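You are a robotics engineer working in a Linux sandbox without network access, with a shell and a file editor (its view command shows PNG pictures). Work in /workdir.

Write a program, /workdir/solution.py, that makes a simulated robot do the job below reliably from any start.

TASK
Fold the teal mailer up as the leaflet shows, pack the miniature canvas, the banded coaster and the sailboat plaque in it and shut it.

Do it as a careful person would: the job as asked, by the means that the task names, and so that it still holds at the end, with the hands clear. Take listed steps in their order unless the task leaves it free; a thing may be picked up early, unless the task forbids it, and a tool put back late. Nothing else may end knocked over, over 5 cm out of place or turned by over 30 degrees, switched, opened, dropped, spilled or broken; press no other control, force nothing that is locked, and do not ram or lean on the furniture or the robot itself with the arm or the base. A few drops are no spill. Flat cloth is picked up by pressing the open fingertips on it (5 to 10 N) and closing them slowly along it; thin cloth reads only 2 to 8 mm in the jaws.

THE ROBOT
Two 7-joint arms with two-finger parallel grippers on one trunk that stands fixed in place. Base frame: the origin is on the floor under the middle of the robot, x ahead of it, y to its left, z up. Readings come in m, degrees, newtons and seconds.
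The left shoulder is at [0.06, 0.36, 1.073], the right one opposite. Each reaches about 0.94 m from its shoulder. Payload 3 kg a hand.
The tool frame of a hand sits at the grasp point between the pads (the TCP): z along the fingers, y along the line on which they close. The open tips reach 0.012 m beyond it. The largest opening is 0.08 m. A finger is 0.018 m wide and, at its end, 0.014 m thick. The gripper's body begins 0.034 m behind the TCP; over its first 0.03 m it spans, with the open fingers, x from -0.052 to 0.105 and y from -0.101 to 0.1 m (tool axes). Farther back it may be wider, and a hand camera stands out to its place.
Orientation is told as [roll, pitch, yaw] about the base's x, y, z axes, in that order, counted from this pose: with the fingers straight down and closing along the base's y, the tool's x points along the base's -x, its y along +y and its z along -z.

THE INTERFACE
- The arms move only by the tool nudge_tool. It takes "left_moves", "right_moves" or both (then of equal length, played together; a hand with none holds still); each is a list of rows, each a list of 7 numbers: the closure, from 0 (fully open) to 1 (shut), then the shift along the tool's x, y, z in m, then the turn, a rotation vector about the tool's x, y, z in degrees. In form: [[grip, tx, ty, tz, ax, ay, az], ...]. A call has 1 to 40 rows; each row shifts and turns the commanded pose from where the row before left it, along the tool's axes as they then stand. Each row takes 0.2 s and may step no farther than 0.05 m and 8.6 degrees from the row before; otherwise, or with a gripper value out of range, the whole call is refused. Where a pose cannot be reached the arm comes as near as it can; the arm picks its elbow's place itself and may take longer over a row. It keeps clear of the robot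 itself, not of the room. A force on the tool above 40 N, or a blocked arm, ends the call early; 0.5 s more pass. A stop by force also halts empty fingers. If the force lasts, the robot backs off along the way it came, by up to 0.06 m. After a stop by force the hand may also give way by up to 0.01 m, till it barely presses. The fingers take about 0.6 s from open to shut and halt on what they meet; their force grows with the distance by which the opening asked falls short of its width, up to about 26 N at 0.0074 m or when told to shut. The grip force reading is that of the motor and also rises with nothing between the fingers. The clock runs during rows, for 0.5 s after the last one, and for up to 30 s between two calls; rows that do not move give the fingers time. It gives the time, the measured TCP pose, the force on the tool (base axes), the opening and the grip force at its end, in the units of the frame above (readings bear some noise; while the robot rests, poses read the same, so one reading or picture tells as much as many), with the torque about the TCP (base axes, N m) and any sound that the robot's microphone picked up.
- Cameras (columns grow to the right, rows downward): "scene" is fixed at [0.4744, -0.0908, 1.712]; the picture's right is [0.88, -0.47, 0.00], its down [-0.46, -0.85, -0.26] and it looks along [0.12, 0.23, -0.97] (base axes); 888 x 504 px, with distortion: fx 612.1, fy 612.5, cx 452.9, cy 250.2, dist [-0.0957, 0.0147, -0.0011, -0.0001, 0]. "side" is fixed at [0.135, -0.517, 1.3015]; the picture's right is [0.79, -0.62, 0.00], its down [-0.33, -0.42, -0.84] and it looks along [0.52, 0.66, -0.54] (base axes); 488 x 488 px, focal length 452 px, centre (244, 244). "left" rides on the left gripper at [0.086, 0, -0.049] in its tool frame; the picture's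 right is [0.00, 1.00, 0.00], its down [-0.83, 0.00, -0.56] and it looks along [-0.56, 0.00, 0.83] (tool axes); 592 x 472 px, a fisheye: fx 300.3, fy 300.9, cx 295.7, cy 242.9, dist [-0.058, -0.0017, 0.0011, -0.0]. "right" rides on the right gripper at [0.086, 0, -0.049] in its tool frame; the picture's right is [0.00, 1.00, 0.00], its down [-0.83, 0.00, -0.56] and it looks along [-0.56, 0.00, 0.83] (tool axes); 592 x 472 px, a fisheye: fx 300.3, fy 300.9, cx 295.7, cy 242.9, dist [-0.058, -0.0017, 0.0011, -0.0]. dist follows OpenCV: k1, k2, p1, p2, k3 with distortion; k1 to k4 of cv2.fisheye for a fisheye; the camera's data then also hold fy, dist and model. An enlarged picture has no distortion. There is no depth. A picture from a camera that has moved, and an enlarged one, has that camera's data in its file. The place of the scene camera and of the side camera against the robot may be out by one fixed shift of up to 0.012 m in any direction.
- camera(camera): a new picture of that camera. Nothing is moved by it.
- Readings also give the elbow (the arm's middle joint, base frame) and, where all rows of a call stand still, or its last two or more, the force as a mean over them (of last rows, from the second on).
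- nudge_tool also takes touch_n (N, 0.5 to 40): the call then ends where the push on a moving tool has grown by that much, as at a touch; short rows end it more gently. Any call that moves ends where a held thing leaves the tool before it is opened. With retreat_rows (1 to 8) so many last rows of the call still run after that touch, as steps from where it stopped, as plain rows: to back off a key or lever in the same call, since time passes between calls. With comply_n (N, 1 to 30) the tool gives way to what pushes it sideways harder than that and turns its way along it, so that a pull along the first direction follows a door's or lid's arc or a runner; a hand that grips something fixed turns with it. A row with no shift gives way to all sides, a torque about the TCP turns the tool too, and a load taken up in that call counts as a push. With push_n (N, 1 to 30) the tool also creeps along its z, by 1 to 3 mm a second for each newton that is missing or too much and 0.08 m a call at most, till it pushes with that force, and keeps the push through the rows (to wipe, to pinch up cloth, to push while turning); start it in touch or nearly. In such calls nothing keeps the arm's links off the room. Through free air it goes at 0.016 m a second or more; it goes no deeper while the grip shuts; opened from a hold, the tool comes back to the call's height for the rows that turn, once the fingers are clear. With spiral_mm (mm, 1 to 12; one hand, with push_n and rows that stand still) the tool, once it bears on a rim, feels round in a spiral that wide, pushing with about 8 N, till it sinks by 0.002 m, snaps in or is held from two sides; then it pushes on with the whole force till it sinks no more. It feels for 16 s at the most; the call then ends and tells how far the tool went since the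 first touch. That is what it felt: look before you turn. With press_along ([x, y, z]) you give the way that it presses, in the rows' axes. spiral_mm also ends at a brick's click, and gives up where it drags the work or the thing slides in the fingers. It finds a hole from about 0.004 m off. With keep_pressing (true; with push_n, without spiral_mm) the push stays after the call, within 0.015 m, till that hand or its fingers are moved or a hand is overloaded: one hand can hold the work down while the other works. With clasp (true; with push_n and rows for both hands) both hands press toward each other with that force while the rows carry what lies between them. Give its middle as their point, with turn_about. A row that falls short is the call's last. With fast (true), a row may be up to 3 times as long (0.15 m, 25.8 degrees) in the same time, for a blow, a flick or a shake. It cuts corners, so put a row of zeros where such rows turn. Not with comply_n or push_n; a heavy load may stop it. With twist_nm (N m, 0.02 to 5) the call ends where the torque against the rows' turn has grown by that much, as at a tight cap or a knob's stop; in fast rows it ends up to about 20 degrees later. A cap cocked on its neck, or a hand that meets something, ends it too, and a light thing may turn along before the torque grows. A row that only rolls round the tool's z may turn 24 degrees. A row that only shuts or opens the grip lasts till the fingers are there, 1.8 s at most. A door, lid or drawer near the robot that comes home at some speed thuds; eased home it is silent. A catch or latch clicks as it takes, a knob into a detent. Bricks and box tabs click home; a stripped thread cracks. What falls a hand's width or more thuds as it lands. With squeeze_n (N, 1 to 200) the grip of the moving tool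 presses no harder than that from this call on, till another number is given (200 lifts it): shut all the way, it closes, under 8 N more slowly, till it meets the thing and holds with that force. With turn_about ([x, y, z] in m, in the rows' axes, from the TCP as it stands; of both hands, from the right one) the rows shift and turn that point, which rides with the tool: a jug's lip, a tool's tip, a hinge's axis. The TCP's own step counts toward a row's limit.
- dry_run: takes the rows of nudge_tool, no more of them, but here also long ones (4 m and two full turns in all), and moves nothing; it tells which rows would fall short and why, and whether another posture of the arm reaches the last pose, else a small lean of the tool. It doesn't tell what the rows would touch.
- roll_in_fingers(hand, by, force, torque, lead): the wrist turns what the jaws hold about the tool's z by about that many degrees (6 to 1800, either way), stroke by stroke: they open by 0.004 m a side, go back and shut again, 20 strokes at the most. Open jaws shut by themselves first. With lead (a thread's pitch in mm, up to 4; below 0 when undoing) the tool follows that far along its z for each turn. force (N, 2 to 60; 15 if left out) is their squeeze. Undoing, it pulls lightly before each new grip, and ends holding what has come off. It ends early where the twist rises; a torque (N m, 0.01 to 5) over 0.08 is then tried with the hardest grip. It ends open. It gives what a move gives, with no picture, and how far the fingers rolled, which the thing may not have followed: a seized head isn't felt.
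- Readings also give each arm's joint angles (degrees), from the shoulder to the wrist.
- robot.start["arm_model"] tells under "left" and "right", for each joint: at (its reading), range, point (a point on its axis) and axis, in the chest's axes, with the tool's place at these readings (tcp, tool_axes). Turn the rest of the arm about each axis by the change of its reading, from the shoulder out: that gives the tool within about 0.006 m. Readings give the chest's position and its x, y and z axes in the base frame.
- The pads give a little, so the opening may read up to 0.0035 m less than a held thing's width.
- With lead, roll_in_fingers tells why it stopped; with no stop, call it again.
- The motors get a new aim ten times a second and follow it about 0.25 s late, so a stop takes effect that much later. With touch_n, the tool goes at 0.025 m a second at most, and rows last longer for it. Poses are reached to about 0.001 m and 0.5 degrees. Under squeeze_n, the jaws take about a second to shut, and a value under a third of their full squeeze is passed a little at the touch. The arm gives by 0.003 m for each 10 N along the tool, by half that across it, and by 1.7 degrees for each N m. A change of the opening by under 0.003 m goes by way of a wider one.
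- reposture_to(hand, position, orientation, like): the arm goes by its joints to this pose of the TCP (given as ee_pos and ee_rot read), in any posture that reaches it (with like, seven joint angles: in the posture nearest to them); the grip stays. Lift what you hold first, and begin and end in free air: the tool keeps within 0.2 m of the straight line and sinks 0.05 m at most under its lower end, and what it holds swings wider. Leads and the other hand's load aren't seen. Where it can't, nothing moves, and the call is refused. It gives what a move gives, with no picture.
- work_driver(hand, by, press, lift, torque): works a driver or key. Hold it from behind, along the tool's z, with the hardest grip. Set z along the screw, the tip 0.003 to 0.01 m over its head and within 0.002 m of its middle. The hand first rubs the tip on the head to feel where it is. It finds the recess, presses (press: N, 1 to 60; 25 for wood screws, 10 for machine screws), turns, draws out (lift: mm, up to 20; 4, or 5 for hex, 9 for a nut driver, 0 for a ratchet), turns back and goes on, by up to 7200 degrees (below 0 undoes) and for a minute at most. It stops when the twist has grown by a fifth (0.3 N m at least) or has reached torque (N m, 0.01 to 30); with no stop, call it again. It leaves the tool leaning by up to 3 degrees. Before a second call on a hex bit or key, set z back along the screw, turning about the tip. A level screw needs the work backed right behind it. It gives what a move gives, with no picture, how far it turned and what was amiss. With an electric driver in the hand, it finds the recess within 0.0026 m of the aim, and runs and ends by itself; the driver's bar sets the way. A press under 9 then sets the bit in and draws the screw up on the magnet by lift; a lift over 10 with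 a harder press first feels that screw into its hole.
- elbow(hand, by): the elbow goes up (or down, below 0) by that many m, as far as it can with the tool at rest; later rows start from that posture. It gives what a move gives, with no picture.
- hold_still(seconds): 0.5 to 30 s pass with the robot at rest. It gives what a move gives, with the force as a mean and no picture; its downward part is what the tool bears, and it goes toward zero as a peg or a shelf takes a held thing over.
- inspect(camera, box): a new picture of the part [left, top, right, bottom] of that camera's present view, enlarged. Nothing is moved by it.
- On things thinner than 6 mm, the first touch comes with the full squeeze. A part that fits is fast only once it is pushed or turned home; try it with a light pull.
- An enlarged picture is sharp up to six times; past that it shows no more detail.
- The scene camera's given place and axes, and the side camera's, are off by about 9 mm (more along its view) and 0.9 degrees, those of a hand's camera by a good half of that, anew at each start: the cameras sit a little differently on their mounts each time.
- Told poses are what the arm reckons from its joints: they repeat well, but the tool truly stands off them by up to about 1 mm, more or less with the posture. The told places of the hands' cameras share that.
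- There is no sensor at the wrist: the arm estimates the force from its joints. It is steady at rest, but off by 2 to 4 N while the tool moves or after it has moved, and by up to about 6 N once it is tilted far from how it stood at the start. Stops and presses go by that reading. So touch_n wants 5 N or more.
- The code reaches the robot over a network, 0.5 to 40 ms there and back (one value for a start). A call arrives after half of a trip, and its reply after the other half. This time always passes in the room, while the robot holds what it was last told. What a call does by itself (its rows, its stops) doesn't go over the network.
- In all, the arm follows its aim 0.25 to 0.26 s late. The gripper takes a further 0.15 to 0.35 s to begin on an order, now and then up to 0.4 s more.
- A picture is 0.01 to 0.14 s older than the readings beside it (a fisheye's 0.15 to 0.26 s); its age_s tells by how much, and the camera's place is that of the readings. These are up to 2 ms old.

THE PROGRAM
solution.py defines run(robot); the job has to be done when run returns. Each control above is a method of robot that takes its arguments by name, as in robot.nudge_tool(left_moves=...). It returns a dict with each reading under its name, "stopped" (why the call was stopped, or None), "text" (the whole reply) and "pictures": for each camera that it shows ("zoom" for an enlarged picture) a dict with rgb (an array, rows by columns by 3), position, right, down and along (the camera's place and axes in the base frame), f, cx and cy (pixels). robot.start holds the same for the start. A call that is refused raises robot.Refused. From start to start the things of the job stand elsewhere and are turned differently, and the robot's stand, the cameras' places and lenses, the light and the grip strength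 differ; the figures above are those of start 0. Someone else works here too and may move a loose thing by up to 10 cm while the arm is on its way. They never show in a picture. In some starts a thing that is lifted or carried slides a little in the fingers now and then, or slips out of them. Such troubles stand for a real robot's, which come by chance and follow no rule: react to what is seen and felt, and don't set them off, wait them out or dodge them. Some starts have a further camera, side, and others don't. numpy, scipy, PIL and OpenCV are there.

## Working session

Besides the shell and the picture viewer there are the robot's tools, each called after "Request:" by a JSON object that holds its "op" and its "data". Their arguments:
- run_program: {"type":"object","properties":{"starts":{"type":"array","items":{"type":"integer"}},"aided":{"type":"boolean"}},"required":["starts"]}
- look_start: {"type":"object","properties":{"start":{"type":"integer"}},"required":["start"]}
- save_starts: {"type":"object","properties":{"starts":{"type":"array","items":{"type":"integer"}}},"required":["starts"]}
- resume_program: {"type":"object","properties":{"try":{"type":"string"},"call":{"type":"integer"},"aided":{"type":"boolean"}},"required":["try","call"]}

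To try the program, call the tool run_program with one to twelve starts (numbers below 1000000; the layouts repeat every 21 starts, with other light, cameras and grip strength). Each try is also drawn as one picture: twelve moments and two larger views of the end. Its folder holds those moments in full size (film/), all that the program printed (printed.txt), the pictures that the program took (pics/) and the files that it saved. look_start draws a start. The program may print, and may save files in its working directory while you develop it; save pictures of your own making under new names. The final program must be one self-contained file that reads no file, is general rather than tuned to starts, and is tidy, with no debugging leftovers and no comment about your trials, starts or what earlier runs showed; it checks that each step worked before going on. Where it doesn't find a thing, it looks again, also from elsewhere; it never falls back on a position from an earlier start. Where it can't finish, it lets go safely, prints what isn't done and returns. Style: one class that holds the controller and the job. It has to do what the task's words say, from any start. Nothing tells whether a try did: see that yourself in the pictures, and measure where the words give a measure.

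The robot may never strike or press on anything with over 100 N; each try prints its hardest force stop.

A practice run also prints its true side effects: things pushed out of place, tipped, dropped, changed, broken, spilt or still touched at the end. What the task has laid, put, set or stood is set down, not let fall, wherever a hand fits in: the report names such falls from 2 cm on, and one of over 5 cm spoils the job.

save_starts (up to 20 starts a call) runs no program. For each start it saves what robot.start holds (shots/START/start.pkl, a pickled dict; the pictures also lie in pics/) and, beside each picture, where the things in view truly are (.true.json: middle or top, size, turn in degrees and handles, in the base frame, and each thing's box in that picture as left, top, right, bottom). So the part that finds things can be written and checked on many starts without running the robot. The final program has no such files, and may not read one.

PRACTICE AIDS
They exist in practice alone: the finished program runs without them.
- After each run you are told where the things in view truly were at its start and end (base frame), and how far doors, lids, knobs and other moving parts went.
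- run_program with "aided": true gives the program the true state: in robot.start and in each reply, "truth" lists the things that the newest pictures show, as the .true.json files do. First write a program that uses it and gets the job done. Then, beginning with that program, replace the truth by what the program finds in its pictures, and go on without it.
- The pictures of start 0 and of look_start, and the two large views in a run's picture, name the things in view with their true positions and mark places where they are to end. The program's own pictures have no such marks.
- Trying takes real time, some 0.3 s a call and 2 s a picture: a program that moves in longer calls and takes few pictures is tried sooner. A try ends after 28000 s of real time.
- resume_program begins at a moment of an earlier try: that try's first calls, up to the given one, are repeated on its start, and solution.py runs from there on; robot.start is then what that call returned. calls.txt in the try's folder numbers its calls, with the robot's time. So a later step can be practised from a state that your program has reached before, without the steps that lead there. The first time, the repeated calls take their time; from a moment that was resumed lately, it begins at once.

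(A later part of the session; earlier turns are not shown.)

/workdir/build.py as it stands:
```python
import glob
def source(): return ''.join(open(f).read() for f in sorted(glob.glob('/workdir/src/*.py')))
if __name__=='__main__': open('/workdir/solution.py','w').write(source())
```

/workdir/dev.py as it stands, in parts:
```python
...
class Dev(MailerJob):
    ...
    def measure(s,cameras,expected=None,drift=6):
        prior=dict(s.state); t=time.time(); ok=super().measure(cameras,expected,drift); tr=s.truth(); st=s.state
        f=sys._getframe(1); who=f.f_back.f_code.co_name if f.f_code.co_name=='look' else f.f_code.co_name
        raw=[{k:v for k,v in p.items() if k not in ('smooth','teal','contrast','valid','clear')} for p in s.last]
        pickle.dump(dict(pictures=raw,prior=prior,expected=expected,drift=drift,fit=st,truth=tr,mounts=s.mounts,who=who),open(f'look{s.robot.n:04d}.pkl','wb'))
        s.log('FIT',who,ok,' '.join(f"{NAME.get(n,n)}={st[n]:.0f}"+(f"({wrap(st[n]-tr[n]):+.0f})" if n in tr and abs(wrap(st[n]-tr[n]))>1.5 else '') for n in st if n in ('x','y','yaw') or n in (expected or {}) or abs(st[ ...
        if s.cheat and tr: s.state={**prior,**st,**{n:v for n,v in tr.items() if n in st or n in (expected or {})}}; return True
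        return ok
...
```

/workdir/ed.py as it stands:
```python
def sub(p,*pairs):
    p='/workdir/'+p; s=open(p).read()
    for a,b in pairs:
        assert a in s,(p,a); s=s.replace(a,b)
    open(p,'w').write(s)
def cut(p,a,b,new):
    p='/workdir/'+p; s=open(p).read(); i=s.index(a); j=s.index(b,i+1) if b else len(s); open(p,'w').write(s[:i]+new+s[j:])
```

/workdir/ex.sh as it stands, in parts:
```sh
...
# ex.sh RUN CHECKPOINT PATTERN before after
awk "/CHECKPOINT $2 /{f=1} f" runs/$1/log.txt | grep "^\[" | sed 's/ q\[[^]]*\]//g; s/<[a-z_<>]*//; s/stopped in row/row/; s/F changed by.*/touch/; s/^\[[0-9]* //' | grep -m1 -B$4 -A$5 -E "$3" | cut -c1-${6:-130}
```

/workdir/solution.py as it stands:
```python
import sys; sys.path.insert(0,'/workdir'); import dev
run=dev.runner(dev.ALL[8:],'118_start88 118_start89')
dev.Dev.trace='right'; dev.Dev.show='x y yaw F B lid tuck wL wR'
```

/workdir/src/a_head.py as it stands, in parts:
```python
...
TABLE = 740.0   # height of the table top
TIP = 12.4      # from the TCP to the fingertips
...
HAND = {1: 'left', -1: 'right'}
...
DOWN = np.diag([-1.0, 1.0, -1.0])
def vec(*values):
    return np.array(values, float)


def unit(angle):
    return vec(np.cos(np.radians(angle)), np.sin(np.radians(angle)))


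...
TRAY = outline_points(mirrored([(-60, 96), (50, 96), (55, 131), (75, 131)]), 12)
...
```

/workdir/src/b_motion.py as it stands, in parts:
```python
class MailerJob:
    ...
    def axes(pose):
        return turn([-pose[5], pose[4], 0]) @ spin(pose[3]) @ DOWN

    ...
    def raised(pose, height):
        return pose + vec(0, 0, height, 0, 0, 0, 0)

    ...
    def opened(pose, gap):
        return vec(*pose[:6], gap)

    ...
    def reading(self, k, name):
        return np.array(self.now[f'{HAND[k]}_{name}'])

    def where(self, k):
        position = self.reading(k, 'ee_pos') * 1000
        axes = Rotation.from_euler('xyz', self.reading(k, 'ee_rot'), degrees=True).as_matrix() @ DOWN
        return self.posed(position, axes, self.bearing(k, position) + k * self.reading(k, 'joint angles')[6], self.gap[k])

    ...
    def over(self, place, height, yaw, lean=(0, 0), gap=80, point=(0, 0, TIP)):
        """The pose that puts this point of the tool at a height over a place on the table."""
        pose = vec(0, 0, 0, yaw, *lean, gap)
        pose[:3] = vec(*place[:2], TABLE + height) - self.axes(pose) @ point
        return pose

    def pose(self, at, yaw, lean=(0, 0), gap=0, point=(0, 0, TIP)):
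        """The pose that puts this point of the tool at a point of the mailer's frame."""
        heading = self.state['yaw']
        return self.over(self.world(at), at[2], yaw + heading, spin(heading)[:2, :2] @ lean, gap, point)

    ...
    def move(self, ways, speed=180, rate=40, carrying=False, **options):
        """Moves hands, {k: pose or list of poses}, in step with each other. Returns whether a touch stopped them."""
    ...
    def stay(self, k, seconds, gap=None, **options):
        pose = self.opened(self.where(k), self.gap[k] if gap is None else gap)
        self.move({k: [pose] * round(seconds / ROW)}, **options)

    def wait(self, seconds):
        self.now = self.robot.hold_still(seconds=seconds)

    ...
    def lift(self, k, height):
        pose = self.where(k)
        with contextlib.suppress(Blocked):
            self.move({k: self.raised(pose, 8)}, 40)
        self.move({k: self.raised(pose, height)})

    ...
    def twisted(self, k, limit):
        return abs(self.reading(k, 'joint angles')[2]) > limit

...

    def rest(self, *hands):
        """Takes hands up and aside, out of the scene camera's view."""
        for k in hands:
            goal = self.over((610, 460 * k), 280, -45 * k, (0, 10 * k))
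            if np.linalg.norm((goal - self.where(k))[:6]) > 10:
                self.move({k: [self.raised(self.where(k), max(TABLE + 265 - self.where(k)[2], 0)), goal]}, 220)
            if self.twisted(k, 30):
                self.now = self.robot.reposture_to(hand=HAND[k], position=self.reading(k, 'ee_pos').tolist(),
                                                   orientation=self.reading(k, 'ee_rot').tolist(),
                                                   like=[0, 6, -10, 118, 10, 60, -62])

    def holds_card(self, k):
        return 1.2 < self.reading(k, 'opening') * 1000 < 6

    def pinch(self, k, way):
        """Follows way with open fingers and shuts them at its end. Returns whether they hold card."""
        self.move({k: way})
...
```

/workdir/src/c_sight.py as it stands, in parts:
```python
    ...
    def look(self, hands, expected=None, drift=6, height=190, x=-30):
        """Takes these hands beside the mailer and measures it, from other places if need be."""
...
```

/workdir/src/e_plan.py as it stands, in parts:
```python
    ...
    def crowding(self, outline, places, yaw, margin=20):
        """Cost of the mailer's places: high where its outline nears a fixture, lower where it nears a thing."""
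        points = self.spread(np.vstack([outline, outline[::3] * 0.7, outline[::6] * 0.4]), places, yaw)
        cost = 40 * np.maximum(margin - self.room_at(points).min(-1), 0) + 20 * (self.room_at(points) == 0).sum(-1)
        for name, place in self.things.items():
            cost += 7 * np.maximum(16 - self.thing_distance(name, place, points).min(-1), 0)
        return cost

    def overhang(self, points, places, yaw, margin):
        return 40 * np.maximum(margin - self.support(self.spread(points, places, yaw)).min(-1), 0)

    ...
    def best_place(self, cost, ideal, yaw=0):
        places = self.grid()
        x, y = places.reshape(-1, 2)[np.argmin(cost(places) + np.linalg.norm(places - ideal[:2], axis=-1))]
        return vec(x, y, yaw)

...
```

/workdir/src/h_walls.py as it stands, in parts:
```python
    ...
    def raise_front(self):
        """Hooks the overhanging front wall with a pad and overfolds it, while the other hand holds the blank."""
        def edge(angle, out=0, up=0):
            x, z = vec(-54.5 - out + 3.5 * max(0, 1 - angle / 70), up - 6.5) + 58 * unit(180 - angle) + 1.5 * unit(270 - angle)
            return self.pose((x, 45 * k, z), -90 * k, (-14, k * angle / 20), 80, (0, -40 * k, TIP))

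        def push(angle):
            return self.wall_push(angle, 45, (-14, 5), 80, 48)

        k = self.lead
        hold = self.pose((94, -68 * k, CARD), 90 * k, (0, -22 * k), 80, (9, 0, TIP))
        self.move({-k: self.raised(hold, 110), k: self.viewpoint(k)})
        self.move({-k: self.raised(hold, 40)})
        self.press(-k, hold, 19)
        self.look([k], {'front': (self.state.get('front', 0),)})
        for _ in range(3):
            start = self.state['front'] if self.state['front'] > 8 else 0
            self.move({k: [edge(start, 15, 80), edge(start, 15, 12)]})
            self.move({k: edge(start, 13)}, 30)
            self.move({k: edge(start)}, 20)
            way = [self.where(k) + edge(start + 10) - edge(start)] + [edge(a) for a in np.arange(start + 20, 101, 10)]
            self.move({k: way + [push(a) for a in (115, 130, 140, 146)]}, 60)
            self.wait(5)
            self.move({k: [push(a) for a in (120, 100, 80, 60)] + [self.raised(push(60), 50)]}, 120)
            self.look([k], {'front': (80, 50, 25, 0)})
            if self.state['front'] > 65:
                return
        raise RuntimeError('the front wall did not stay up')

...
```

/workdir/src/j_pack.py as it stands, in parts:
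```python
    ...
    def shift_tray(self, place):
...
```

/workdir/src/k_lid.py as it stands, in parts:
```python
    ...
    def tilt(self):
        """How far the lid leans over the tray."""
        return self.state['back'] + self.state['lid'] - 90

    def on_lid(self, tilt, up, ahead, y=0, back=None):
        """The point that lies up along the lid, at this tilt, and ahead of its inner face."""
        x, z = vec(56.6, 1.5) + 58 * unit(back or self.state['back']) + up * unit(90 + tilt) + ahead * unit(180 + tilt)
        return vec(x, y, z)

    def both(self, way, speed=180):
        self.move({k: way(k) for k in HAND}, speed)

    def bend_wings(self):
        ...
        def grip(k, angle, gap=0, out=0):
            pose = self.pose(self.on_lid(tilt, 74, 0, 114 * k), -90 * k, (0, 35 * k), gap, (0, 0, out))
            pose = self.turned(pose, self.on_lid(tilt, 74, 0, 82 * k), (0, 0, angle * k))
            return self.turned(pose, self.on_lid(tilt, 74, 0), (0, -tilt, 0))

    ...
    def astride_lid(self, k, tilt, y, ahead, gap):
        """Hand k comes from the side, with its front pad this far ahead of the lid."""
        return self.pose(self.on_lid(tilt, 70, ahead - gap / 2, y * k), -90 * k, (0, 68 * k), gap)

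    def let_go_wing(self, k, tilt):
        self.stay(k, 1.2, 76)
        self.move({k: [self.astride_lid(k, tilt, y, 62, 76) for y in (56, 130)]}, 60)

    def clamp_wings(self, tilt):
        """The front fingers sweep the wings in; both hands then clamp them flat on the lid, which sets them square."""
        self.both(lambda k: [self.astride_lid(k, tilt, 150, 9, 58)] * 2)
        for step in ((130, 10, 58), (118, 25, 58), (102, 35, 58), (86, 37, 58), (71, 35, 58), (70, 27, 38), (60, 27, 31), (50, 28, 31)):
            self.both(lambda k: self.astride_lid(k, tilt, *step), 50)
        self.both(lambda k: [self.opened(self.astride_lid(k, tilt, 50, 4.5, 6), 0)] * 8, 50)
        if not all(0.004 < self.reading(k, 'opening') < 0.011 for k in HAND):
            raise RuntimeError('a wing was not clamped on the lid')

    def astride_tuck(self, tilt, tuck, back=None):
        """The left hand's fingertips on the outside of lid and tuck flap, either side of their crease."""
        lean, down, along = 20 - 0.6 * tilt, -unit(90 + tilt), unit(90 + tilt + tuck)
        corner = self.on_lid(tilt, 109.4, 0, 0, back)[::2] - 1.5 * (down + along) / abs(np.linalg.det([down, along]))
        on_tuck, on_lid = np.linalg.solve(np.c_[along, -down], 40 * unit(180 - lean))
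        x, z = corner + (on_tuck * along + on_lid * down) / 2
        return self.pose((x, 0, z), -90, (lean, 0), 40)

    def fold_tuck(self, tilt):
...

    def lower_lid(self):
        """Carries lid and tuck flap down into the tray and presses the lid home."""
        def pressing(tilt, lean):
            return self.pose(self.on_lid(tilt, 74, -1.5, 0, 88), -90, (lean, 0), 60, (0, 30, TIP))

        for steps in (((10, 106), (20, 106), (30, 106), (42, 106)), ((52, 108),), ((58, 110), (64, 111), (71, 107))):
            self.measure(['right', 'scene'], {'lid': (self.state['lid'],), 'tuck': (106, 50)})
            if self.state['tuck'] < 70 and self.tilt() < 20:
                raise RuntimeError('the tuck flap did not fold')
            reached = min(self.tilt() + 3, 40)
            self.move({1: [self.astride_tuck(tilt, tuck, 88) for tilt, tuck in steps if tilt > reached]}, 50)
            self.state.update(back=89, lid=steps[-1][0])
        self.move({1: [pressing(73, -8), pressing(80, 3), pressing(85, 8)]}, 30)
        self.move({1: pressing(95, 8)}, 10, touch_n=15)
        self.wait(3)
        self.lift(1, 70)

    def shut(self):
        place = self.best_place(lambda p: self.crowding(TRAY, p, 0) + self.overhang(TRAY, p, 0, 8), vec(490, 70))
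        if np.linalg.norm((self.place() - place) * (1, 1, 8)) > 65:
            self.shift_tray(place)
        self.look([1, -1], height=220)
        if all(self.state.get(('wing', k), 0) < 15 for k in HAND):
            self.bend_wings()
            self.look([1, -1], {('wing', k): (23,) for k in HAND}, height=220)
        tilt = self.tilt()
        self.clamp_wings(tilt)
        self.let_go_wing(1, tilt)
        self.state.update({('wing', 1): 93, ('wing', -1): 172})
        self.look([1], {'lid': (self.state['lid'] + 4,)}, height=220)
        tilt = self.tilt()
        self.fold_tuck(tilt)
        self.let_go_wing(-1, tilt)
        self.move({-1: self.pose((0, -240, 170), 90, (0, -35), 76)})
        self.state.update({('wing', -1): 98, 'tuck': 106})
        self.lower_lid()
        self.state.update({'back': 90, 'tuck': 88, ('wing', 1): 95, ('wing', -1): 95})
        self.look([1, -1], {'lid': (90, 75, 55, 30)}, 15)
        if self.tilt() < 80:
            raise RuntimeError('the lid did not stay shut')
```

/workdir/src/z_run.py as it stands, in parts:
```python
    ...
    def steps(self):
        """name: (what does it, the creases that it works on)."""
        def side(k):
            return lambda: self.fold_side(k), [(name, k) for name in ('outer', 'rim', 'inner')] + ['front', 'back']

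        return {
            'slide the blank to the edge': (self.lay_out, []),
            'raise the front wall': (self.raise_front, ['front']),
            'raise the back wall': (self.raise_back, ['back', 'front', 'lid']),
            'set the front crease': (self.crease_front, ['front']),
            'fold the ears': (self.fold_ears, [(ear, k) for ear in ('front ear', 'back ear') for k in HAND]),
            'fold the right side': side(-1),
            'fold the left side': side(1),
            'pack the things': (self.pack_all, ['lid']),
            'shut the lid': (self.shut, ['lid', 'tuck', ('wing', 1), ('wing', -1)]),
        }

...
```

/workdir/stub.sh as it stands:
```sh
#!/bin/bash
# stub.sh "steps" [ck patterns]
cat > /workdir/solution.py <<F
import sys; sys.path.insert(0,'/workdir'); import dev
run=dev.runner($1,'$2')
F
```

```bash
cd /workdir; sed -n 1,95p dev.py | cut -c1-200 | sed -n 20,95p; grep -E "#(39[0-9]|40[01])\]" runs/120_start89/log.txt | grep -v TRUE | cut -c1-170; grep -E "#44[0-9]\]" runs/118_start88/log.txt | cut -c1-170 | head -4
```

```text
    def truth(s):
        th=s.robot.th; out={}
        if 'teal mailer' in s.robot.fresh:
            m=th['teal mailer']; out=dict(x=m['centre'][0]*1000,y=m['centre'][1]*1000,yaw=wrap(m['yaw']+90))
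        for k,v in SHORT.items():
            if 'teal mailer '+k in s.robot.fresh: out[KEY[v]]=th['teal mailer '+k]['now']
        return out
    def move(s,ways,*a,**kw):
        f=sys._getframe(1); names=[]
        while f and len(names)<2:
            if f.f_code.co_name not in ('move','<dictcomp>'): names.append(f.f_code.co_name)
            f=f.f_back
        try: return super().move(ways,*a,**kw)
        finally:
            o=''
            for k in ways:
                p=s.where(k); o+=f" |{HAND[k][0].upper()} {s.local(p[:3]+s.axes(p)@vec(0,0,TIP)).round().astype(int)} F{(spin(-s.state['yaw'])@s.reading(k,'wrist_force')).round().astype(int)} op{s.rea
            ex=[l.replace('the force on the tool','F').replace(', approached as far as the arm can','')[:130 if 'reach' in l else 60] for l in s.now['text'].split('\n') if not l.startswith(('t:','left
            s.log('  '+'<'.join(names),' '.join(o.split()),*ex)
            if s.trace:
                s.robot.fresh=set(); keep=s.now
                for c in s.trace.split(): s.robot.camera(camera=c)
                tr=s.truth(); s.log('     TRUE',*[f"{NAME.get(n,n)}={v:.0f}" for n,v in tr.items() if NAME.get(n,n) in s.show.split()],*[f"{n[-6:]}{(spin(-tr['yaw'])@(vec(*s.robot.th[n]['centre'])*100
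    trace=''; show='x y yaw B lid tuck wL wR'
    def snap(s,*c):
        s.robot.fresh=set(); s.last=super().snap(*c); return s.last
    cheat=False
    def measure(s,cameras,expected=None,drift=6):
        prior=dict(s.state); t=time.time(); ok=super().measure(cameras,expected,drift); tr=s.truth(); st=s.state
        f=sys._getframe(1); who=f.f_back.f_code.co_name if f.f_code.co_name=='look' else f.f_code.co_name
        raw=[{k:v for k,v in p.items() if k not in ('smooth','teal','contrast','valid','clear')} for p in s.last]
        pickle.dump(dict(pictures=raw,prior=prior,expected=expected,drift=drift,fit=st,truth=tr,mounts=s.mounts,who=who),open(f'look{s.robot.n:04d}.pkl','wb'))
        s.log('FIT',who,ok,' '.join(f"{NAME.get(n,n)}={st[n]:.0f}"+(f"({wrap(st[n]-tr[n]):+.0f})" if n in tr and abs(wrap(st[n]-tr[n]))>1.5 else '') for n in st if n in ('x','y','yaw') or n in (expect
        if s.cheat and tr: s.state={**prior,**st,**{n:v for n,v in tr.items() if n in st or n in (expected or {})}}; return True
        return ok
    def find_thing(s,name,*a,**kw):
        p=super().find_thing(name,*a,**kw); tr=[v for k,v in s.robot.th.items() if k.endswith(name)]
        s.log('THING',name,p,wrap(p-vec(tr[0]['centre'][0]*1000,tr[0]['centre'][1]*1000,tr[0]['yaw'])) if tr and p is not None else ''); return p
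    def see_blank(s,k):
        super().see_blank(k); tr=s.truth(); s.log('BLANK',s.place(),[round(tr.get(n,0)) for n in ('x','y','yaw')])
    def plan_places(s):
        super().plan_places(); s.log('PLAN',s.place(),s.brink,s.pinned,s.bench)
    def save(s,name):
        d={k:v for k,v in s.__dict__.items() if k not in ('robot','now','last')}; pickle.dump(d,open(f'ck_{name}.pkl','wb')); s.log('CHECKPOINT',name,s.robot.n,{NAME.get(k,k):round(v) for k,v in s.tru
KEY={'F':'front','B':'back','lid':'lid','tuck':'tuck'}
for k,c in ((1,'L'),(-1,'R')): KEY.update({c+'o':('outer',k),c+'t':('rim',k),c+'i':('inner',k),'e'+c+'F':('front ear',k),'e'+c+'B':('back ear',k),'w'+c:('wing',k)})
NAME={v:k for k,v in KEY.items()}
def runner(steps=None,ck=None):
    def run(robot):
        s=Dev(Proxy(robot))
        if ck:
            import glob
            found=[(abs(int(m[1])-robot.start['t']),f[:-7]+'ck_'+m[3]+'.pkl',int(m[2])) for pat in ck.split() for f in glob.glob(f'/workdir/runs/{pat}*/log.txt') for m in re.finditer(r'\[(\d+) #(\d+)\
            dt,path,s.robot.n=min(found); print('resumed',path[14:],round(dt,1)); s.__dict__.update(pickle.load(open(path,'rb')))
        table=dict(zip(ALL,s.steps().values()))
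        def logged(step):
            def f():
                try: return step()
                except Exception: s.log('EXC',traceback.format_exc()); raise
            return f
        try:
            for st in steps or ALL:
                if st in table: s.attempt(logged(table[st][0]),table[st][1]); s.save(st)
                else: eval('s.'+st)
            if st=='shut': s.withdraw()
            print('OK',round(s.now['t']))
        except Exception as e:
            s.log(traceback.format_exc()); print('FAILED',st,round(s.now['t']),repr(e)[:200])
    return run
ALL=['lay_out','raise_front','raise_back','crease_front','fold_ears','fold_sidem1','fold_side1','pack_all','shut']
[562 #390] FIT shut True Li=97(+6) Rt=89(+9) x=561 y=-10 yaw=0 eRF=87(-3)
[565 #391]   both<bend_wings |L [ 61 107 124] F[ 0 -1 1] op49.8 q[ 1 27 19 118 47 34 -111] |R [ 62 -106 124] F[0 0 1] op49.4 q[ 10 26 7 117 53 39 -116]
[566 #393]   both<bend_wings |L [ 62 107 124] F[0 0 1] op2.8 q[ 1 27 19 118 47 34 -111] |R [ 62 -107 124] F[-1 2 4] op2.8 q[ 10 26 7 117 53 39 -117]
[568 #395]   both<bend_wings |L [ 42 97 124] F[0 2 2] op2.8 q[ 9 28 27 117 110 -8 -122] |R [ 43 -99 123] F[2 1 4] op2.8 q[ 17 24 15 122 103 -1 -113]
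[570 #397]   both<bend_wings |L [ 51 106 124] F[-2 3 7] op2.8 q[ -28 60 69 99 125 -33 -190] |R [ 52 -104 123] F[-1 -1 4] op2.8 q[ 12 22 12 125 69 21 -108]
[572 #399]   both<bend_wings |L [ 43 128 157] F[-1 -1 1] op29.8 q[ -32 54 68 100 140 -33 -203] |R [ 41 -127 158] F[-2 0 0] op29.8 q[ 10 15 11 129 67 24 -106]
[574 #401]   look<shut |L [ 34 133 163] F[-1 -1 1] op79.7 q[ -31 50 65 100 146 -33 -209] |R [ 27 -138 171] F[-4 0 1] op80.0 q[ 12 12 9 132 57 25 -101] left hand out of re
[660 #440]   lower_lid<shut |L [-13 1 117] F[3 1 4] op40.2 q[ 14 12 18 139 -16 25 -46]
[660 #443] FIT lower_lid True Li=97(+5) Rt=87(+4) x=496(-2) y=79(-2) yaw=-2 lid=42(+2) wR=98(-5) tuck=106(-2)
[662 #444]   lower_lid<shut |L [-20 0 103] F[1 2 4] op40.2 q[ 20 13 12 142 -29 17 -35]
[663 #447] FIT lower_lid True Li=97(+5) Rt=88(+4) x=497(-2) y=78(-2) yaw=-2 F=94(+4) lid=51 wR=98(-5) tuck=112(+4)
```

```bash
cd /workdir; python3 - <<'E'
import pickle,glob
d=pickle.load(open(glob.glob('shots/*/start.pkl')[0],'rb'))
for h in('left','right'): print([j['range'] for j in d['arm_model'][h]['joints']] if 'joints' in d['arm_model'][h] else d['arm_model'][h])
E
grep -n "def look" -A32 src/c_sight.py src/g_blank.py src/e_plan.py | cut -c1-170 | head -60
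```

```text
{'at': [6.57, 5.24, 2.73, 112.24, -0.24, 62.59, 9.49], 'range': [[-164.0, 164.0], [-99.0, 99.0], [-164.0, 164.0], [6.0, 174.0], [-164.0, 164.0], [-33.0, 179.0], [-209.0, 119.0]], 'point': [[0.06, 0.36, 0.0], [0.06, 0.36, 0.0], [0.0887, 0.3567, 0.3147], [0.1697, 0.3434, 0.3072], [0.5435, 0.2818, 0.2032], [0.5435, 0.2818, 0.2032], [0.6301, 0.2674, 0.0961]], 'axis': [[0.0, 0.0, -1.0], [0.1145, 0.9934, 0.0], [-0.0907, 0.0105, -0.9958], [0.1615, 0.9869, -0.0044], [-0.8752, 0.1453, 0.4614], [0.1634, 0.9866, -0.0007], [0.0013, 0.0004, 1.0]], 'slides': [False, False, False, False, False, False, False], 'tcp': [0.63, 0.2673, -0.0039], 'tool_axes': [[-1.0, -0.0015, 0.0013], [-0.0015, 1.0, -0.0004], [-0.0013, -0.0004, -1.0]]}
{'at': [5.95, -6.51, 5.62, 128.13, 0.76, 58.36, 11.13], 'range': [[-164.0, 164.0], [-99.0, 99.0], [-164.0, 164.0], [6.0, 174.0], [-164.0, 164.0], [-33.0, 179.0], [-209.0, 119.0]], 'point': [[0.06, -0.36, 0.0], [0.06, -0.36, 0.0], [0.0244, -0.3637, 0.314], [0.1047, -0.3472, 0.3233], [0.4677, -0.2747, 0.192], [0.4677, -0.2747, 0.192], [0.554, -0.2577, 0.085]], 'axis': [[0.0, 0.0, 1.0], [-0.1036, 0.9946, 0.0], [-0.1128, -0.0117, 0.9935], [-0.1998, 0.9798, -0.0111], [0.8353, 0.1644, -0.5247], [-0.1929, 0.9812, 0.0003], [-0.0001, 0.0002, -1.0]], 'slides': [False, False, False, False, False, False, False], 'tcp': [0.554, -0.2577, -0.015], 'tool_axes': [[-1.0, 0.0001, 0.0001], [0.0001, 1.0, 0.0002], [-0.0001, 0.0002, -1.0]]}
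src/c_sight.py:160:    def look(self, hands, expected=None, drift=6, height=190, x=-30):
src/c_sight.py-161-        """Takes these hands beside the mailer and measures it, from other places if need be."""
src/c_sight.py-162-        for back, up in ((0, 0), (40, 40), (-30, 80)):
src/c_sight.py-163-            self.move({k: self.viewpoint(k, height + up, x - back) for k in hands})
src/c_sight.py-164-            for k in hands:
src/c_sight.py-165-                self.untwist(k)
src/c_sight.py-166-            if self.measure([HAND[k] for k in hands] + ['scene'], expected, drift):
src/c_sight.py-167-                return
src/c_sight.py-168-            drift += 10
src/c_sight.py-169-        raise RuntimeError('the mailer was lost from sight')
```

```bash
cd /workdir; for f in runs/11[0-9]_*/log.txt; do awk '/FIT shut/{if(!n)p=$0} /both<bend_wings/{n++; if(n==3){match(p,/ x=[0-9]*/);x=substr(p,RSTART,RLENGTH);match(p,/ y=[-0-9]*/);y=substr(p,RSTART,RLENGTH); s=$0; match(s,/q\[[^]]*\]/); a=substr(s,RSTART,RLENGTH); s=substr(s,RSTART+RLENGTH); match(s,/q\[[^]]*\]/); print x,y,a,substr(s,RSTART,RLENGTH); exit}}' $f; done | sort | awk 'NR%2==1' | head -24; grep -n "def viewpoint" -A6 src/c_sight.py; grep -n "def shift_tray" -A28 src/j_pack.py
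```

```text
 x=479  y=93 q[ 16 10 8 143 75 10 -84] q[ 36 20 7 131 53 3 -48]
 x=489  y=69 q[ 20 13 9 136 117 5 -126] q[ 40 22 4 122 116 -3 -113]
 x=489  y=71 q[ 2 15 26 135 119 1 -130] q[ 34 23 11 122 112 -6 -110]
 x=490  y=68 q[ 6 13 22 140 81 5 -90] q[ 33 20 8 131 66 0 -63]
 x=490  y=69 q[ 25 13 4 137 114 6 -122] q[ 35 23 9 121 117 -5 -115]
 x=490  y=70 q[ 9 13 20 136 112 3 -121] q[ 44 22 0 125 102 -1 -96]
 x=491  y=69 q[ 19 13 9 136 113 5 -121] q[ 48 22 -5 124 107 0 -100]
 x=491  y=69 q[ 24 12 3 140 75 10 -82] q[ 36 20 4 131 60 4 -56]
 x=491  y=71 q[ 15 13 14 136 118 4 -128] q[ 49 23 -6 123 114 -1 -107]
 x=492  y=69 q[ 17 13 11 136 122 4 -131] q[ 44 23 -1 122 120 -2 -115]
 x=506  y=116 q[ 12 11 5 142 149 22 -176] q[ 99 43 -53 119 163 9 -132]
 x=532  y=31 q[ 17 20 14 127 107 1 -115] q[ 10 27 30 122 98 -9 -107]
 x=561  y=-11 q[ 13 27 22 118 110 -6 -120] q[ 17 24 16 122 103 -1 -112]
157:    def viewpoint(self, k, height=190, x=-30):
158-        return self.unfolded(k, self.pose((x, 180 * k, height), -90 * k, (0, 15 * k), 80))
159-
160-    def look(self, hands, expected=None, drift=6, height=190, x=-30):
161-        """Takes these hands beside the mailer and measures it, from other places if need be."""
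162-        for back, up in ((0, 0), (40, 40), (-30, 80)):
163-            self.move({k: self.viewpoint(k, height + up, x - back) for k in hands})
4:    def shift_tray(self, place):
5-        k = 1
6-        self.rest(-k)
7-        self.travel(k, self.wall_grip(k, 0, 50, 115), 150)
8-        self.take_wall(k)
9-        self.slide_by_wall(k, place)
10-        self.let_go_wall(k)
11-        self.look([k], {'front': (88,)})
12-
13-    def make_room(self):
14-        """Slides the tray away from the things on the table if the hand could not get at one of them."""
15-        grips = [self.grip_pose(name, place, 0) for name, place in self.things.items()]
16-        hands = np.vstack([self.spread(BODY, grip, grip[3]) for grip in grips])
17-        arms = np.vstack([self.spread(FOREARM, grip, self.bearing(-1, grip)) for grip in grips])
18-
19-        def cramp(places):
20-            off_tray = abs(hands - places[..., None, :] - (8, 0)) - (68, 131)
21-            off_lid = np.maximum(abs(arms - places[..., None, :] - (78, 0)) - (22, 110), 0)
22-            return (np.maximum(15 - off_tray.max(-1).min(-1), 0)
23-                    + np.maximum(75 - np.linalg.norm(off_lid, axis=-1).min(-1), 0))
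24-
25-        if cramp(self.place()[:2]) > 5:
26-            self.shift_tray(self.best_place(
27-                lambda p: 20 * cramp(p) + self.crowding(TRAY, p, 0) + self.overhang(TRAY, p, 0, 0)
28-                + 40 * self.stretch(-1, p + (10, 60)) + 40 * np.maximum(430 - p[..., 0], 0), self.place()))
29-            self.rest(1)
30-
31-    def check_tray(self):
32-        """Makes sure that the tray still stands where it was measured; if not, the left hand goes to look."""
```

```bash
cd /workdir; grep -n -i "wing\|tuck" src/a_head.py src/c_sight.py | cut -c1-200
```

```text
src/a_head.py:68:        'tuck': ('lid', (224, 0), (0, -1), mirrored([(224, 78), (254, 78), (270, 72), (276, 56)])),
src/a_head.py:77:            'wing': ('lid', 82, [(117, 82), (121, 98), (137, 115), (165, 131), (200, 131), (218, 82)]),
```

```bash
cd /workdir; python3 - <<'E'
from ed import sub,cut
sub('src/k_lid.py',
("114 * k), -90 * k, (0, 35 * k), gap","114 * k), -90 * k, (0, 50 * k), gap"),
("def astride_tuck(self, tilt, tuck, back=None):","def astride_tuck(self, tilt, tuck, back=None, gap=40):"),
("40 * unit(180 - lean))","gap * unit(180 - lean))"),
("-90, (lean, 0), 40)\n","-90, (lean, 0), gap)\n"))
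cut('src/k_lid.py',"        self.both(lambda k: [self.astride_lid(k, tilt, 150","    def astride_tuck",
'''        for _ in range(3):
            self.both(lambda k: [self.astride_lid(k, tilt, 150, 9, 58)] * 2)
            for step in ((130, 10, 58), (118, 25, 58), (102, 35, 58), (86, 37, 58), (71, 35, 58), (70, 27, 38)):
                self.both(lambda k: self.astride_lid(k, tilt, *step), 50)
            self.both(lambda k: [self.astride_lid(k, tilt, *step) for step in [(60, 27, 31)] * 3 + [(50, 28, 31)]], 25)
            self.both(lambda k: [self.opened(self.astride_lid(k, tilt, 50, 4.5, 6), 0)] * 8, 50)
            if all(0.004 < self.reading(k, 'opening') < 0.011 for k in HAND):
                return
            for k in HAND:
                self.let_go_wing(k, tilt)
        raise RuntimeError('a wing was not clamped on the lid')

''')
cut('src/k_lid.py',"    def lower_lid","        self.look([1, -1], height=220)\n",
'''    def watch_lid(self):
        self.measure(['right', 'scene'], {'lid': (self.state['lid'],), 'tuck': (106, 50)})

    def lower_lid(self):
        """Carries lid and tuck flap down till the wings are in the tray."""
        self.watch_lid()
        if self.state['tuck'] < 70 and self.tilt() < 20:
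            raise RuntimeError('the tuck flap did not fold')
        reached = min(self.tilt() + 3, 40)
        self.move({1: [self.astride_tuck(tilt, 106, 88) for tilt in (10, 20, 30, 42) if tilt > reached]}, 50)
        self.state.update(back=89, lid=42)
        self.watch_lid()

    def tuck_in(self):
        """Leads the tuck flap in behind the front wall, folded tighter if it lands on the wall, and presses the lid home."""
        def pressing(tilt, lean):
            return self.pose(self.on_lid(tilt, 74, -1.5, 0, 88), -90, (lean, 0), 60, (0, 30, TIP))

        for tighter, gap in ((0, 40), (8, 36), (16, 32)):
            self.move({1: self.astride_tuck(52, 108 + tighter, 88, gap)}, 50)
            self.state.update(back=89, lid=52)
            self.watch_lid()
            way = [self.astride_tuck(tilt, tuck + tighter, 88, gap) for tilt, tuck in ((58, 110), (64, 111), (71, 107))]
            if not self.move({1: way}, 25, touch_n=11) or self.where(1)[2] < way[-1][2] + 4:
                break
        else:
            raise RuntimeError('the tuck flap did not go in')
        self.move({1: [pressing(73, -8), pressing(80, 3), pressing(85, 8)]}, 30)
        self.move({1: pressing(95, 8)}, 10, touch_n=15)
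        self.wait(3)
        self.lift(1, 70)

    def place_tray(self):
        """Slides the tray to where both hands can work on the lid."""
        place = self.best_place(lambda p: self.crowding(TRAY, p, 0) + self.overhang(TRAY, p, 0, 8), vec(490, 70))
        if np.linalg.norm((self.place() - place) * (1, 1, 8)) > 65:
            self.shift_tray(place)

    def shut(self):
''')
sub('src/k_lid.py',("        self.lower_lid()\n","        self.lower_lid()\n        self.tuck_in()\n"))
sub('src/z_run.py',("            'shut the lid'","            'place the tray': (self.place_tray, ['lid']),\n            'shut the lid'"))
sub('dev.py',("'pack_all','shut']","'pack_all','place_tray','shut']"))
cut('src/b_motion.py',"    def rest(","    def holds_card",
'''    def rest(self, *hands):
        """Takes hands up and aside, out of the scene camera's view, and sets their arms straight."""
        for k in hands:
            goal = self.over((610, 460 * k), 280, -45 * k, (0, 10 * k))
            if np.linalg.norm((goal - self.where(k))[:6]) > 10:
                try:
                    self.move({k: [self.raised(self.where(k), max(TABLE + 265 - self.where(k)[2], 0)), goal]}, 220)
                except Blocked as error:
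                    if 'reach' not in str(error):
                        raise
            if self.twisted(k, 30) or np.linalg.norm((goal - self.where(k))[:3]) > 20:
                orientation = Rotation.from_matrix(self.axes(goal) @ DOWN).as_euler('xyz', degrees=True)
                self.now = self.robot.reposture_to(hand=HAND[k], position=(goal[:3] / 1000).tolist(),
                                                   orientation=orientation.tolist(), like=[0, 6, -10, 118, 10, 60, -62])

''')
E
sed -n '/def shut/,$p' src/k_lid.py | head -8; grep -n "^DOWN" src/a_head.py; cat build.py; ./stub.sh "dev.ALL[8:]" "118_start88 118_start89"
```

```text
    def shut(self):
        self.look([1, -1], height=220)
        if all(self.state.get(('wing', k), 0) < 15 for k in HAND):
            self.bend_wings()
            self.look([1, -1], {('wing', k): (23,) for k in HAND}, height=220)
        tilt = self.tilt()
        self.clamp_wings(tilt)
        self.let_go_wing(1, tilt)
32:DOWN = np.diag([-1.0, 1.0, -1.0])
import glob
def source(): return ''.join(open(f).read() for f in sorted(glob.glob('/workdir/src/*.py')))
if __name__=='__main__': open('/workdir/solution.py','w').write(source())
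```

Request:
{"op": "resume_program", "data": {"try": "runs/118_start89", "call": 365, "aided": true}}

```text
start 89: the program ran to its end; ended at 706 s after 128 calls; force stops 2, the hardest at 48 N; side effects: mailer lid is still touched; mailer left dust is still touched; mailer flap is still touched; picture: runs/121_start89/film.png
truly, at the start (base frame, m): teal mailer middle [0.668, 0.042, 0.741], turned -152.0 degrees; miniature canvas middle [0.689, -0.296, 0.748], turned 143.0 degrees; teal mailer inside top [0.67, 0.038, 0.743], turned -152.0 degrees; banded coaster middle [0.58, -0.223, 0.748], turned -61.0 degrees; sailboat plaque middle [0.435, -0.096, 0.749], turned 19.0 degrees; teal mailer front wall middle [0.628, 0.117, 0.741], turned to 0.0 degrees (shut 90.0, open 0.0); teal mailer left front ear middle [0.729, 0.17, 0.741], turned to -0.0 degrees (shut 90.0, open 0.0); teal mailer left outer wall middle [0.776, 0.1, 0.741], turned to -0.0 degrees (shut 90.0, open 0.0); teal mailer left wall top middle [0.804, 0.115, 0.741], turned to 0.0 degrees (shut 90.0, open 0.0); teal mailer right front ear middle [0.527, 0.061, 0.741], turned to -0.0 degrees (shut 90.0, open 0.0); teal mailer left inner wall middle [0.832, 0.131, 0.741], turned to 0.0 degrees (shut 90.0, open 0.0); teal mailer back wall middle [0.709, -0.034, 0.741], turned to -0.0 degrees (shut 90.0, open 0.0); teal mailer left back ear middle [0.809, 0.022, 0.741], turned to 0.0 degrees (shut 90.0, open 0.0); teal mailer right outer wall middle [0.56, -0.016, 0.741], turned to -0.0 degrees (shut 90.0, open 0.0); teal mailer right wall top middle [0.532, -0.032, 0.741], turned to 0.0 degrees (shut 90.0, open 0.0); teal mailer right inner wall middle [0.504, -0.047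, 0.741], turned to 0.0 degrees (shut 90.0, open 0.0)
truly, at the end (base frame, m): teal mailer middle [0.605, 0.058, 0.742], turned -114.0 degrees; miniature canvas middle [0.619, 0.083, 0.752], turned 155.0 degrees; teal mailer inside top [0.608, 0.057, 0.744], turned -114.0 degrees; banded coaster middle [0.605, -0.004, 0.751], turned -91.0 degrees; sailboat plaque middle [0.56, 0.022, 0.753], turned -111.0 degrees; teal mailer left lid wing middle [0.637, 0.122, 0.823], turned to 118.6 degrees (shut 90.0, open 0.0); teal mailer right lid wing middle [0.575, -0.013, 0.821], turned to 103.3 degrees (shut 90.0, open 0.0); teal mailer left wall top middle [0.642, 0.14, 0.8], turned to 88.5 degrees (shut 90.0, open 0.0); teal mailer right wall top middle [0.568, -0.024, 0.801], turned to 80.6 degrees (shut 90.0, open 0.0); teal mailer lid middle [0.619, 0.051, 0.836], turned to 49.4 degrees (shut 90.0, open 0.0); teal mailer tuck flap middle [0.56, 0.078, 0.878], turned to 27.3 degrees (shut 90.0, open 0.0); teal mailer left outer wall middle [0.643, 0.143, 0.771], turned to 89.5 degrees (shut 90.0, open 0.0); teal mailer right inner wall middle [0.569, -0.021, 0.773], turned to 98.6 degrees (shut 90.0, open 0.0); teal mailer right outer wall middle [0.566, -0.027, 0.771], turned to 89.6 degrees (shut 90.0, open 0.0); teal mailer right front ear middle [0.538, -0.011, 0.771], turned to 89.5 degrees (shut 90.0, open 0.0); teal mailer front wall middle [0.553, 0.082, 0.771], turned to 88.6 degrees (shut 90.0, open 0.0)
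truly, parts that move: teal mailer front wall turns from 90 (shut) to 0 (open) degrees: 0 at the start, 0 to 88.8 on the way, 88.6 at the end; teal mailer left front ear turns from 90 (shut) to 0 (open) degrees: -0 at the start, -0 to 89.5 on the way, 89.5 at the end; teal mailer left outer wall turns from 90 (shut) to 0 (open) degrees: -0 at the start, -0 to 89.5 on the way, 89.5 at the end; teal mailer left wall top turns from 90 (shut) to 0 (open) degrees: 0 at the start, 0 to 88.6 on the way, 88.5 at the end; teal mailer right front ear turns from 90 (shut) to 0 (open) degrees: -0 at the start, -0 to 89.5 on the way, 89.5 at the end; teal mailer left inner wall turns from 90 (shut) to 0 (open) degrees: 0 at the start, 0 to 90.8 on the way, 90.8 at the end; teal mailer back wall turns from 90 (shut) to 0 (open) degrees: -0 at the start, -0 to 89.8 on the way, 89.7 at the end; teal mailer left back ear turns from 90 (shut) to 0 (open) degrees: 0 at the start, 0 to 89.4 on the way, 89.4 at the end
resumed 118_start89/ck_pack_all.pkl 0.3
Trying again: the lid did not stay shut.
Trying again: stopped in row 3 (right hand): the force on the tool passed its limit at 46 N (the readings are from after the stop); the commanded pose is now the measured one.
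FAILED shut 706 Blocked('stopped in row 3 (left hand): the force on the tool passed its limit at 48 N (the readings are from after the stop); the commanded pose is now the measured one')
```

```bash
cd /workdir; grep "^\[" runs/121_start89/log.txt | sed 's/<[a-z_<>]*//; s/stopped in row/row/; s/F changed by.*/touch/; s/^\[[0-9]* //' | grep -m1 -B42 EXC | sed -E '/both/{/#(38[0-9]|39[0-2])\]/!s/ q\[[^]]*\]//g}; /both/!s/ q\[[^]]*\]//g' | cut -c1-175
```

```text
#381] FIT shut True Li=97(+6) Rt=89(+8) x=562 y=-10 yaw=0 eRF=87(-3)
#382]   both |L [ 63 105 125] F[-1 1 1] op49.9 q[ -2 30 19 116 66 43 -130] |R [ 63 -105 125] F[-1 0 4] op49.4 q[ 6 28 7 116 69 49 -131]
#383]   both |L [ 62 104 126] F[0 0 1] op2.8 q[ -2 29 19 116 66 43 -129] |R [ 63 -104 126] F[-1 1 2] op2.8 q[ 6 28 7 116 69 49 -132]
#384]   both |L [ 44 96 126] F[0 3 5] op2.8 q[ 15 24 13 120 156 14 -168] |R [ 44 -96 126] F[-1 -2 4] op2.8 q[ 19 22 7 123 148 16 -160]
#385]   both |L [ 52 102 126] F[-1 0 6] op2.8 q[ -4 26 27 123 97 24 -137] |R [ 53 -103 126] F[-1 3 5] op2.8 q[ 8 23 12 125 97 30 -136]
#386]   both |L [ 40 134 152] F[-1 0 1] op29.8 q[ -7 19 26 129 94 28 -135] |R [ 39 -134 153] F[-1 3 -1] op29.8 q[ 5 16 11 130 93 34 -134]
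#387]   look |L [-30 180 220] F[ 0 -1 1] op79.7 |R [ -30 -180 220] F[-2 0 0] op80.0
#391] FIT shut True Li=97(+6) Rt=89(+9) x=563 y=-11 yaw=1 eRF=87(-3) wL=22 wR=25
#392]   both |L [ 80 151 129] F[ 0 -1 1] op57.7 q[ -15 36 22 113 73 59 -141] |R [ 80 -149 129] F[-3 2 1] op58.0 q[ -6 36 10 110 74 68 -142]
#393]   both |L [ 78 129 130] F[2 2 1] op57.7 |R [ 79 -130 130] F[-3 0 0] op58.0
#394]   both |L [ 65 119 129] F[2 3 1] op57.7 |R [ 64 -119 129] F[-1 -2 0] op58.0
#395]   both |L [ 54 102 129] F[1 3 1] op57.7 |R [ 54 -101 129] F[0 0 0] op58.0
#396]   both |L [ 52 86 129] F[1 2 1] op57.7 |R [ 52 -87 129] F[-2 -2 1] op58.0
#397]   both |L [ 54 70 130] F[0 2 2] op57.8 |R [ 54 -70 129] F[-2 -1 1] op58.0
#398]   both |L [ 53 70 128] F[1 2 2] op38.3 |R [ 52 -70 130] F[-2 1 2] op38.2
#399]   both |L [ 47 50 130] F[3 2 0] op29.9 |R [ 47 -50 129] F[-4 -1 2] op31.0
#400]   both |L [ 59 50 129] F[1 0 1] op7.6 |R [ 58 -51 129] F[-4 0 1] op6.0
#401]   stay |L [ 59 50 129] F[2 1 2] op76.0
#402]   let_go_wing |L [ 36 129 129] F[ 1 -1 1] op76.0
#403]   look |L [-30 181 219] F[-1 -2 -1] op79.9
#406] FIT shut True Rt=89(+8) Ri=95(-3) x=566 y=-4 yaw=-2 lid=5
#407]   fold_tuck |L [107 1 203] F[-1 -1 1] op39.8
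#408]   fold_tuck |L [ 45 0 160] F[ 2 -1 5] op39.7
#409]   fold_tuck |L [ 44 0 153] F[-1 0 5] op40.1
#410]   stay |R [ 59 -55 129] F[-1 1 -1] op75.7
#411]   let_go_wing |R [ 38 -130 129] F[-2 2 0] op75.6
#412]   shut |R [ 0 -239 171] F[ 0 0 -1] op75.6
#415] FIT watch_lid True Li=97(+6) Rt=90(+9) Ri=96(-3) x=566 y=-5 yaw=-2 lid=7 wR=98(-5) tuck=103(-2)
#416]   lower_lid |L [-13 0 116] F[-2 -1 5] op40.7
#419] FIT watch_lid True Li=97(+6) Rt=90(+9) Ri=96(-3) x=566 y=-5 yaw=-1 F=91(+3) lid=45 wR=98(-5) tuck=101(-4)
#420]   tuck_in |L [-20 0 103] F[-2 0 4] op41.0
#423] FIT watch_lid True Li=97(+6) Rt=90(+9) Ri=95(-3) x=567 y=-6(-2) yaw=-2 lid=53 wR=98(-5) tuck=109(+6)
#424]   tuck_in |L [-23 0 89] F[-3 -1 2] op39.0 row 7 (left hand): touch
#425]   tuck_in |L [-16 0 103] F[-3 -1 1] op39.4
#428] FIT watch_lid True Li=97(+6) Rt=90(+10) Ri=95(-3) x=587 y=-6(-2) yaw=-2 F=91(+3) lid=60 eRF=87(-3) wR=98(-5) tuck=76(+2)
#429]   tuck_in |L [-28 0 78] F[-1 0 3] op36.5
#430]   tuck_in |L [-44 0 73] F[-2 -2 4] op60.4
#431]   tuck_in |L [-44 0 71] F[-2 -1 5] op60.2 row 7 (left hand): touch
#433]   lift |L [-45 1 77] F[-1 -1 1] op60.5
#434]   lift |L [-44 0 140] F[-1 -1 -1] op60.5
#435]   look |L [-30 180 190] F[-1 -1 1] op80.0 |R [ -31 -181 190] F[-2 -2 1] op79.6
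#439] FIT shut True Lo=87(-3) Li=97(+6) Rt=90(+10) Ri=95(-4) x=598 y=-7(-2) yaw=-2 lid=51 wR=95(-8) tuck=88(+38)
#439] EXC Traceback (most recent call last):
```

```bash
cd /workdir; sed -n 58,82p src/a_head.py | cut -c1-170; grep -n "def wall_grip" -A22 src/h_walls.py src/g_blank.py | cut -d- -f2- | cut -c1-150; grep -h "FIT lower_lid" runs/11[4-8]_*/log.txt | awk 'NR%3==0' | sed -E 's/.* (x=[^ ]*).*(tuck=[^ ]*).*/\2/' | tr '\n' ' '
```

```text
def blank_panels():
    """name: (parent, point on its crease, axis of the crease, outline on the flat blank)."""
    panels = {
        'floor': (None, (0, 0), (1, 0), mirrored([(-56.5, 93.3), (56.6, 93.3)])),
        'front': ('floor', (-56.5, 0), (0, 1),
                  mirrored([(-104.5, 0.1), (-107.4, 7.1), (-114.5, 10), (-114.5, 90), (-56.5, 90)])),
        'back': ('floor', (56.6, 0), (0, -1), mirrored([(56.6, 90), (114.6, 90)])),
        'lid': ('back', (114.6, 0), (0, -1), mirrored([(114.6, 82), (224, 82)])),
        'tuck': ('lid', (224, 0), (0, -1), mirrored([(224, 78), (254, 78), (270, 72), (276, 56)])),
    }
    for k in HAND:
        sided = {
            'outer': ('floor', 93.3, [(-58.5, 93.3), (58.5, 93.3), (58.5, 151.3), (-58.5, 151.3)]),
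            'rim': (('outer', k), 151.3, [(-56, 151.3), (56, 151.3), (56, 158.1), (-56, 158.1)]),
            'inner': (('rim', k), 158.1, [(-54, 158.1), (54, 158.1), (51, 214.6), (-51, 214.6)]),
            'front ear': ('front', 90, [(-60, 90), (-113, 90), (-111, 117), (-98, 142.5), (-60, 142.5)]),
            'back ear': ('back', 90, [(60, 90), (113, 90), (111, 117), (98, 142.5), (60, 142.5)]),
            'wing': ('lid', 82, [(117, 82), (121, 98), (137, 115), (165, 131), (200, 131), (218, 82)]),
        }
        for name, (parent, crease, outline) in sided.items():
            panels[name, k] = (parent, (0, crease * k), (k, 0), [(x, y * k) for x, y in outline])
    return panels

src/h_walls.py:10:    def wall_grip(self, k, lean=0, gap=0, radius=46, out=0):
11-        """Hand k's fingers about the front wall, which leans in by lean; clear of the ear once that is folded."""
12-        y = (58 if self.state.get(('front ear', k), 0) > 30 else 70) + out
13-        x, z = vec(-56.5, 1.5) + radius * unit(90 - lean)
14-        return self.pose((x, y * k, z), -90 * k, (lean, 15 * k), gap, (0, 0, 0))
15-
16-    def take_wall(self, k):
17-        """Pinches the front wall and sets it upright."""
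18-        lean = self.state['front'] - 90
19-        if not self.pinch(k, [self.wall_grip(k, lean, 50, 115), self.wall_grip(k, lean, 50)]):
20-            raise RuntimeError('the fingers did not get hold of the front wall')
21-        self.move({k: self.wall_grip(k)}, 60)
22-        self.state['front'] = 90
23-
24-    def let_go_wall(self, k):
25-        self.move({k: [self.wall_grip(k, -3, 40)] * 2 + [self.wall_grip(k, -3, 40, 78, 6), self.wall_grip(k, -3, 40, 125, 72)]})
26-
27-    def slide_by_wall(self, k, place):
28-        """Slides the mailer, held by its front wall, to a place."""
29-        way = []
30-        for x, y, yaw in np.linspace(self.place(), place, 6)[1:]:
31-            self.state.update(x=x, y=y, yaw=yaw)
32-            way.append(self.wall_grip(k))
tuck=113 tuck=112(+5) tuck=112(+2) tuck=72 tuck=106 tuck=106(-6) tuck=106(-5) tuck=115(+3) tuck=106(-3) tuck=106(-4) tuck=106(-4) tuck=106(-3) tuck=107 tuck=106(-2) tuck=99(-4) tuck=104(-2) tuck=105(-2) tuck=103(-3) 
```

```bash
cd /workdir; ./stub.sh "dev.ALL[8:]" "118_start88 118_start89"; cat >> solution.py <<'E'
from dev import *
def tuck_in(self):
    def pressing(tilt, lean):
        return self.pose(self.on_lid(tilt, 74, -1.5, 0, 88), -90, (lean, 0), 60, (0, 30, TIP))
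    self.trace='right'; self.show='x y yaw F B lid tuck'
    for t in (106,110,114,118):
        self.move({1: self.astride_tuck(50, t, 88)}, 50)
    self.wait(2)
    for tilt,t in ((50,118),(58,118),(64,118),(71,110)):
        self.move({1: self.astride_tuck(tilt, t, 88)}, 50)
    self.move({1: [pressing(73, -8), pressing(80, 3), pressing(85, 8)]}, 30)
    self.move({1: pressing(95, 8)}, 10, touch_n=15)
    self.wait(3)
    self.lift(1, 70)
    self.wait(20)
    self.stay(1,0.2)
    raise KeyError('end')
dev.Dev.tuck_in=tuck_in
E
```

```text
(no output)
```

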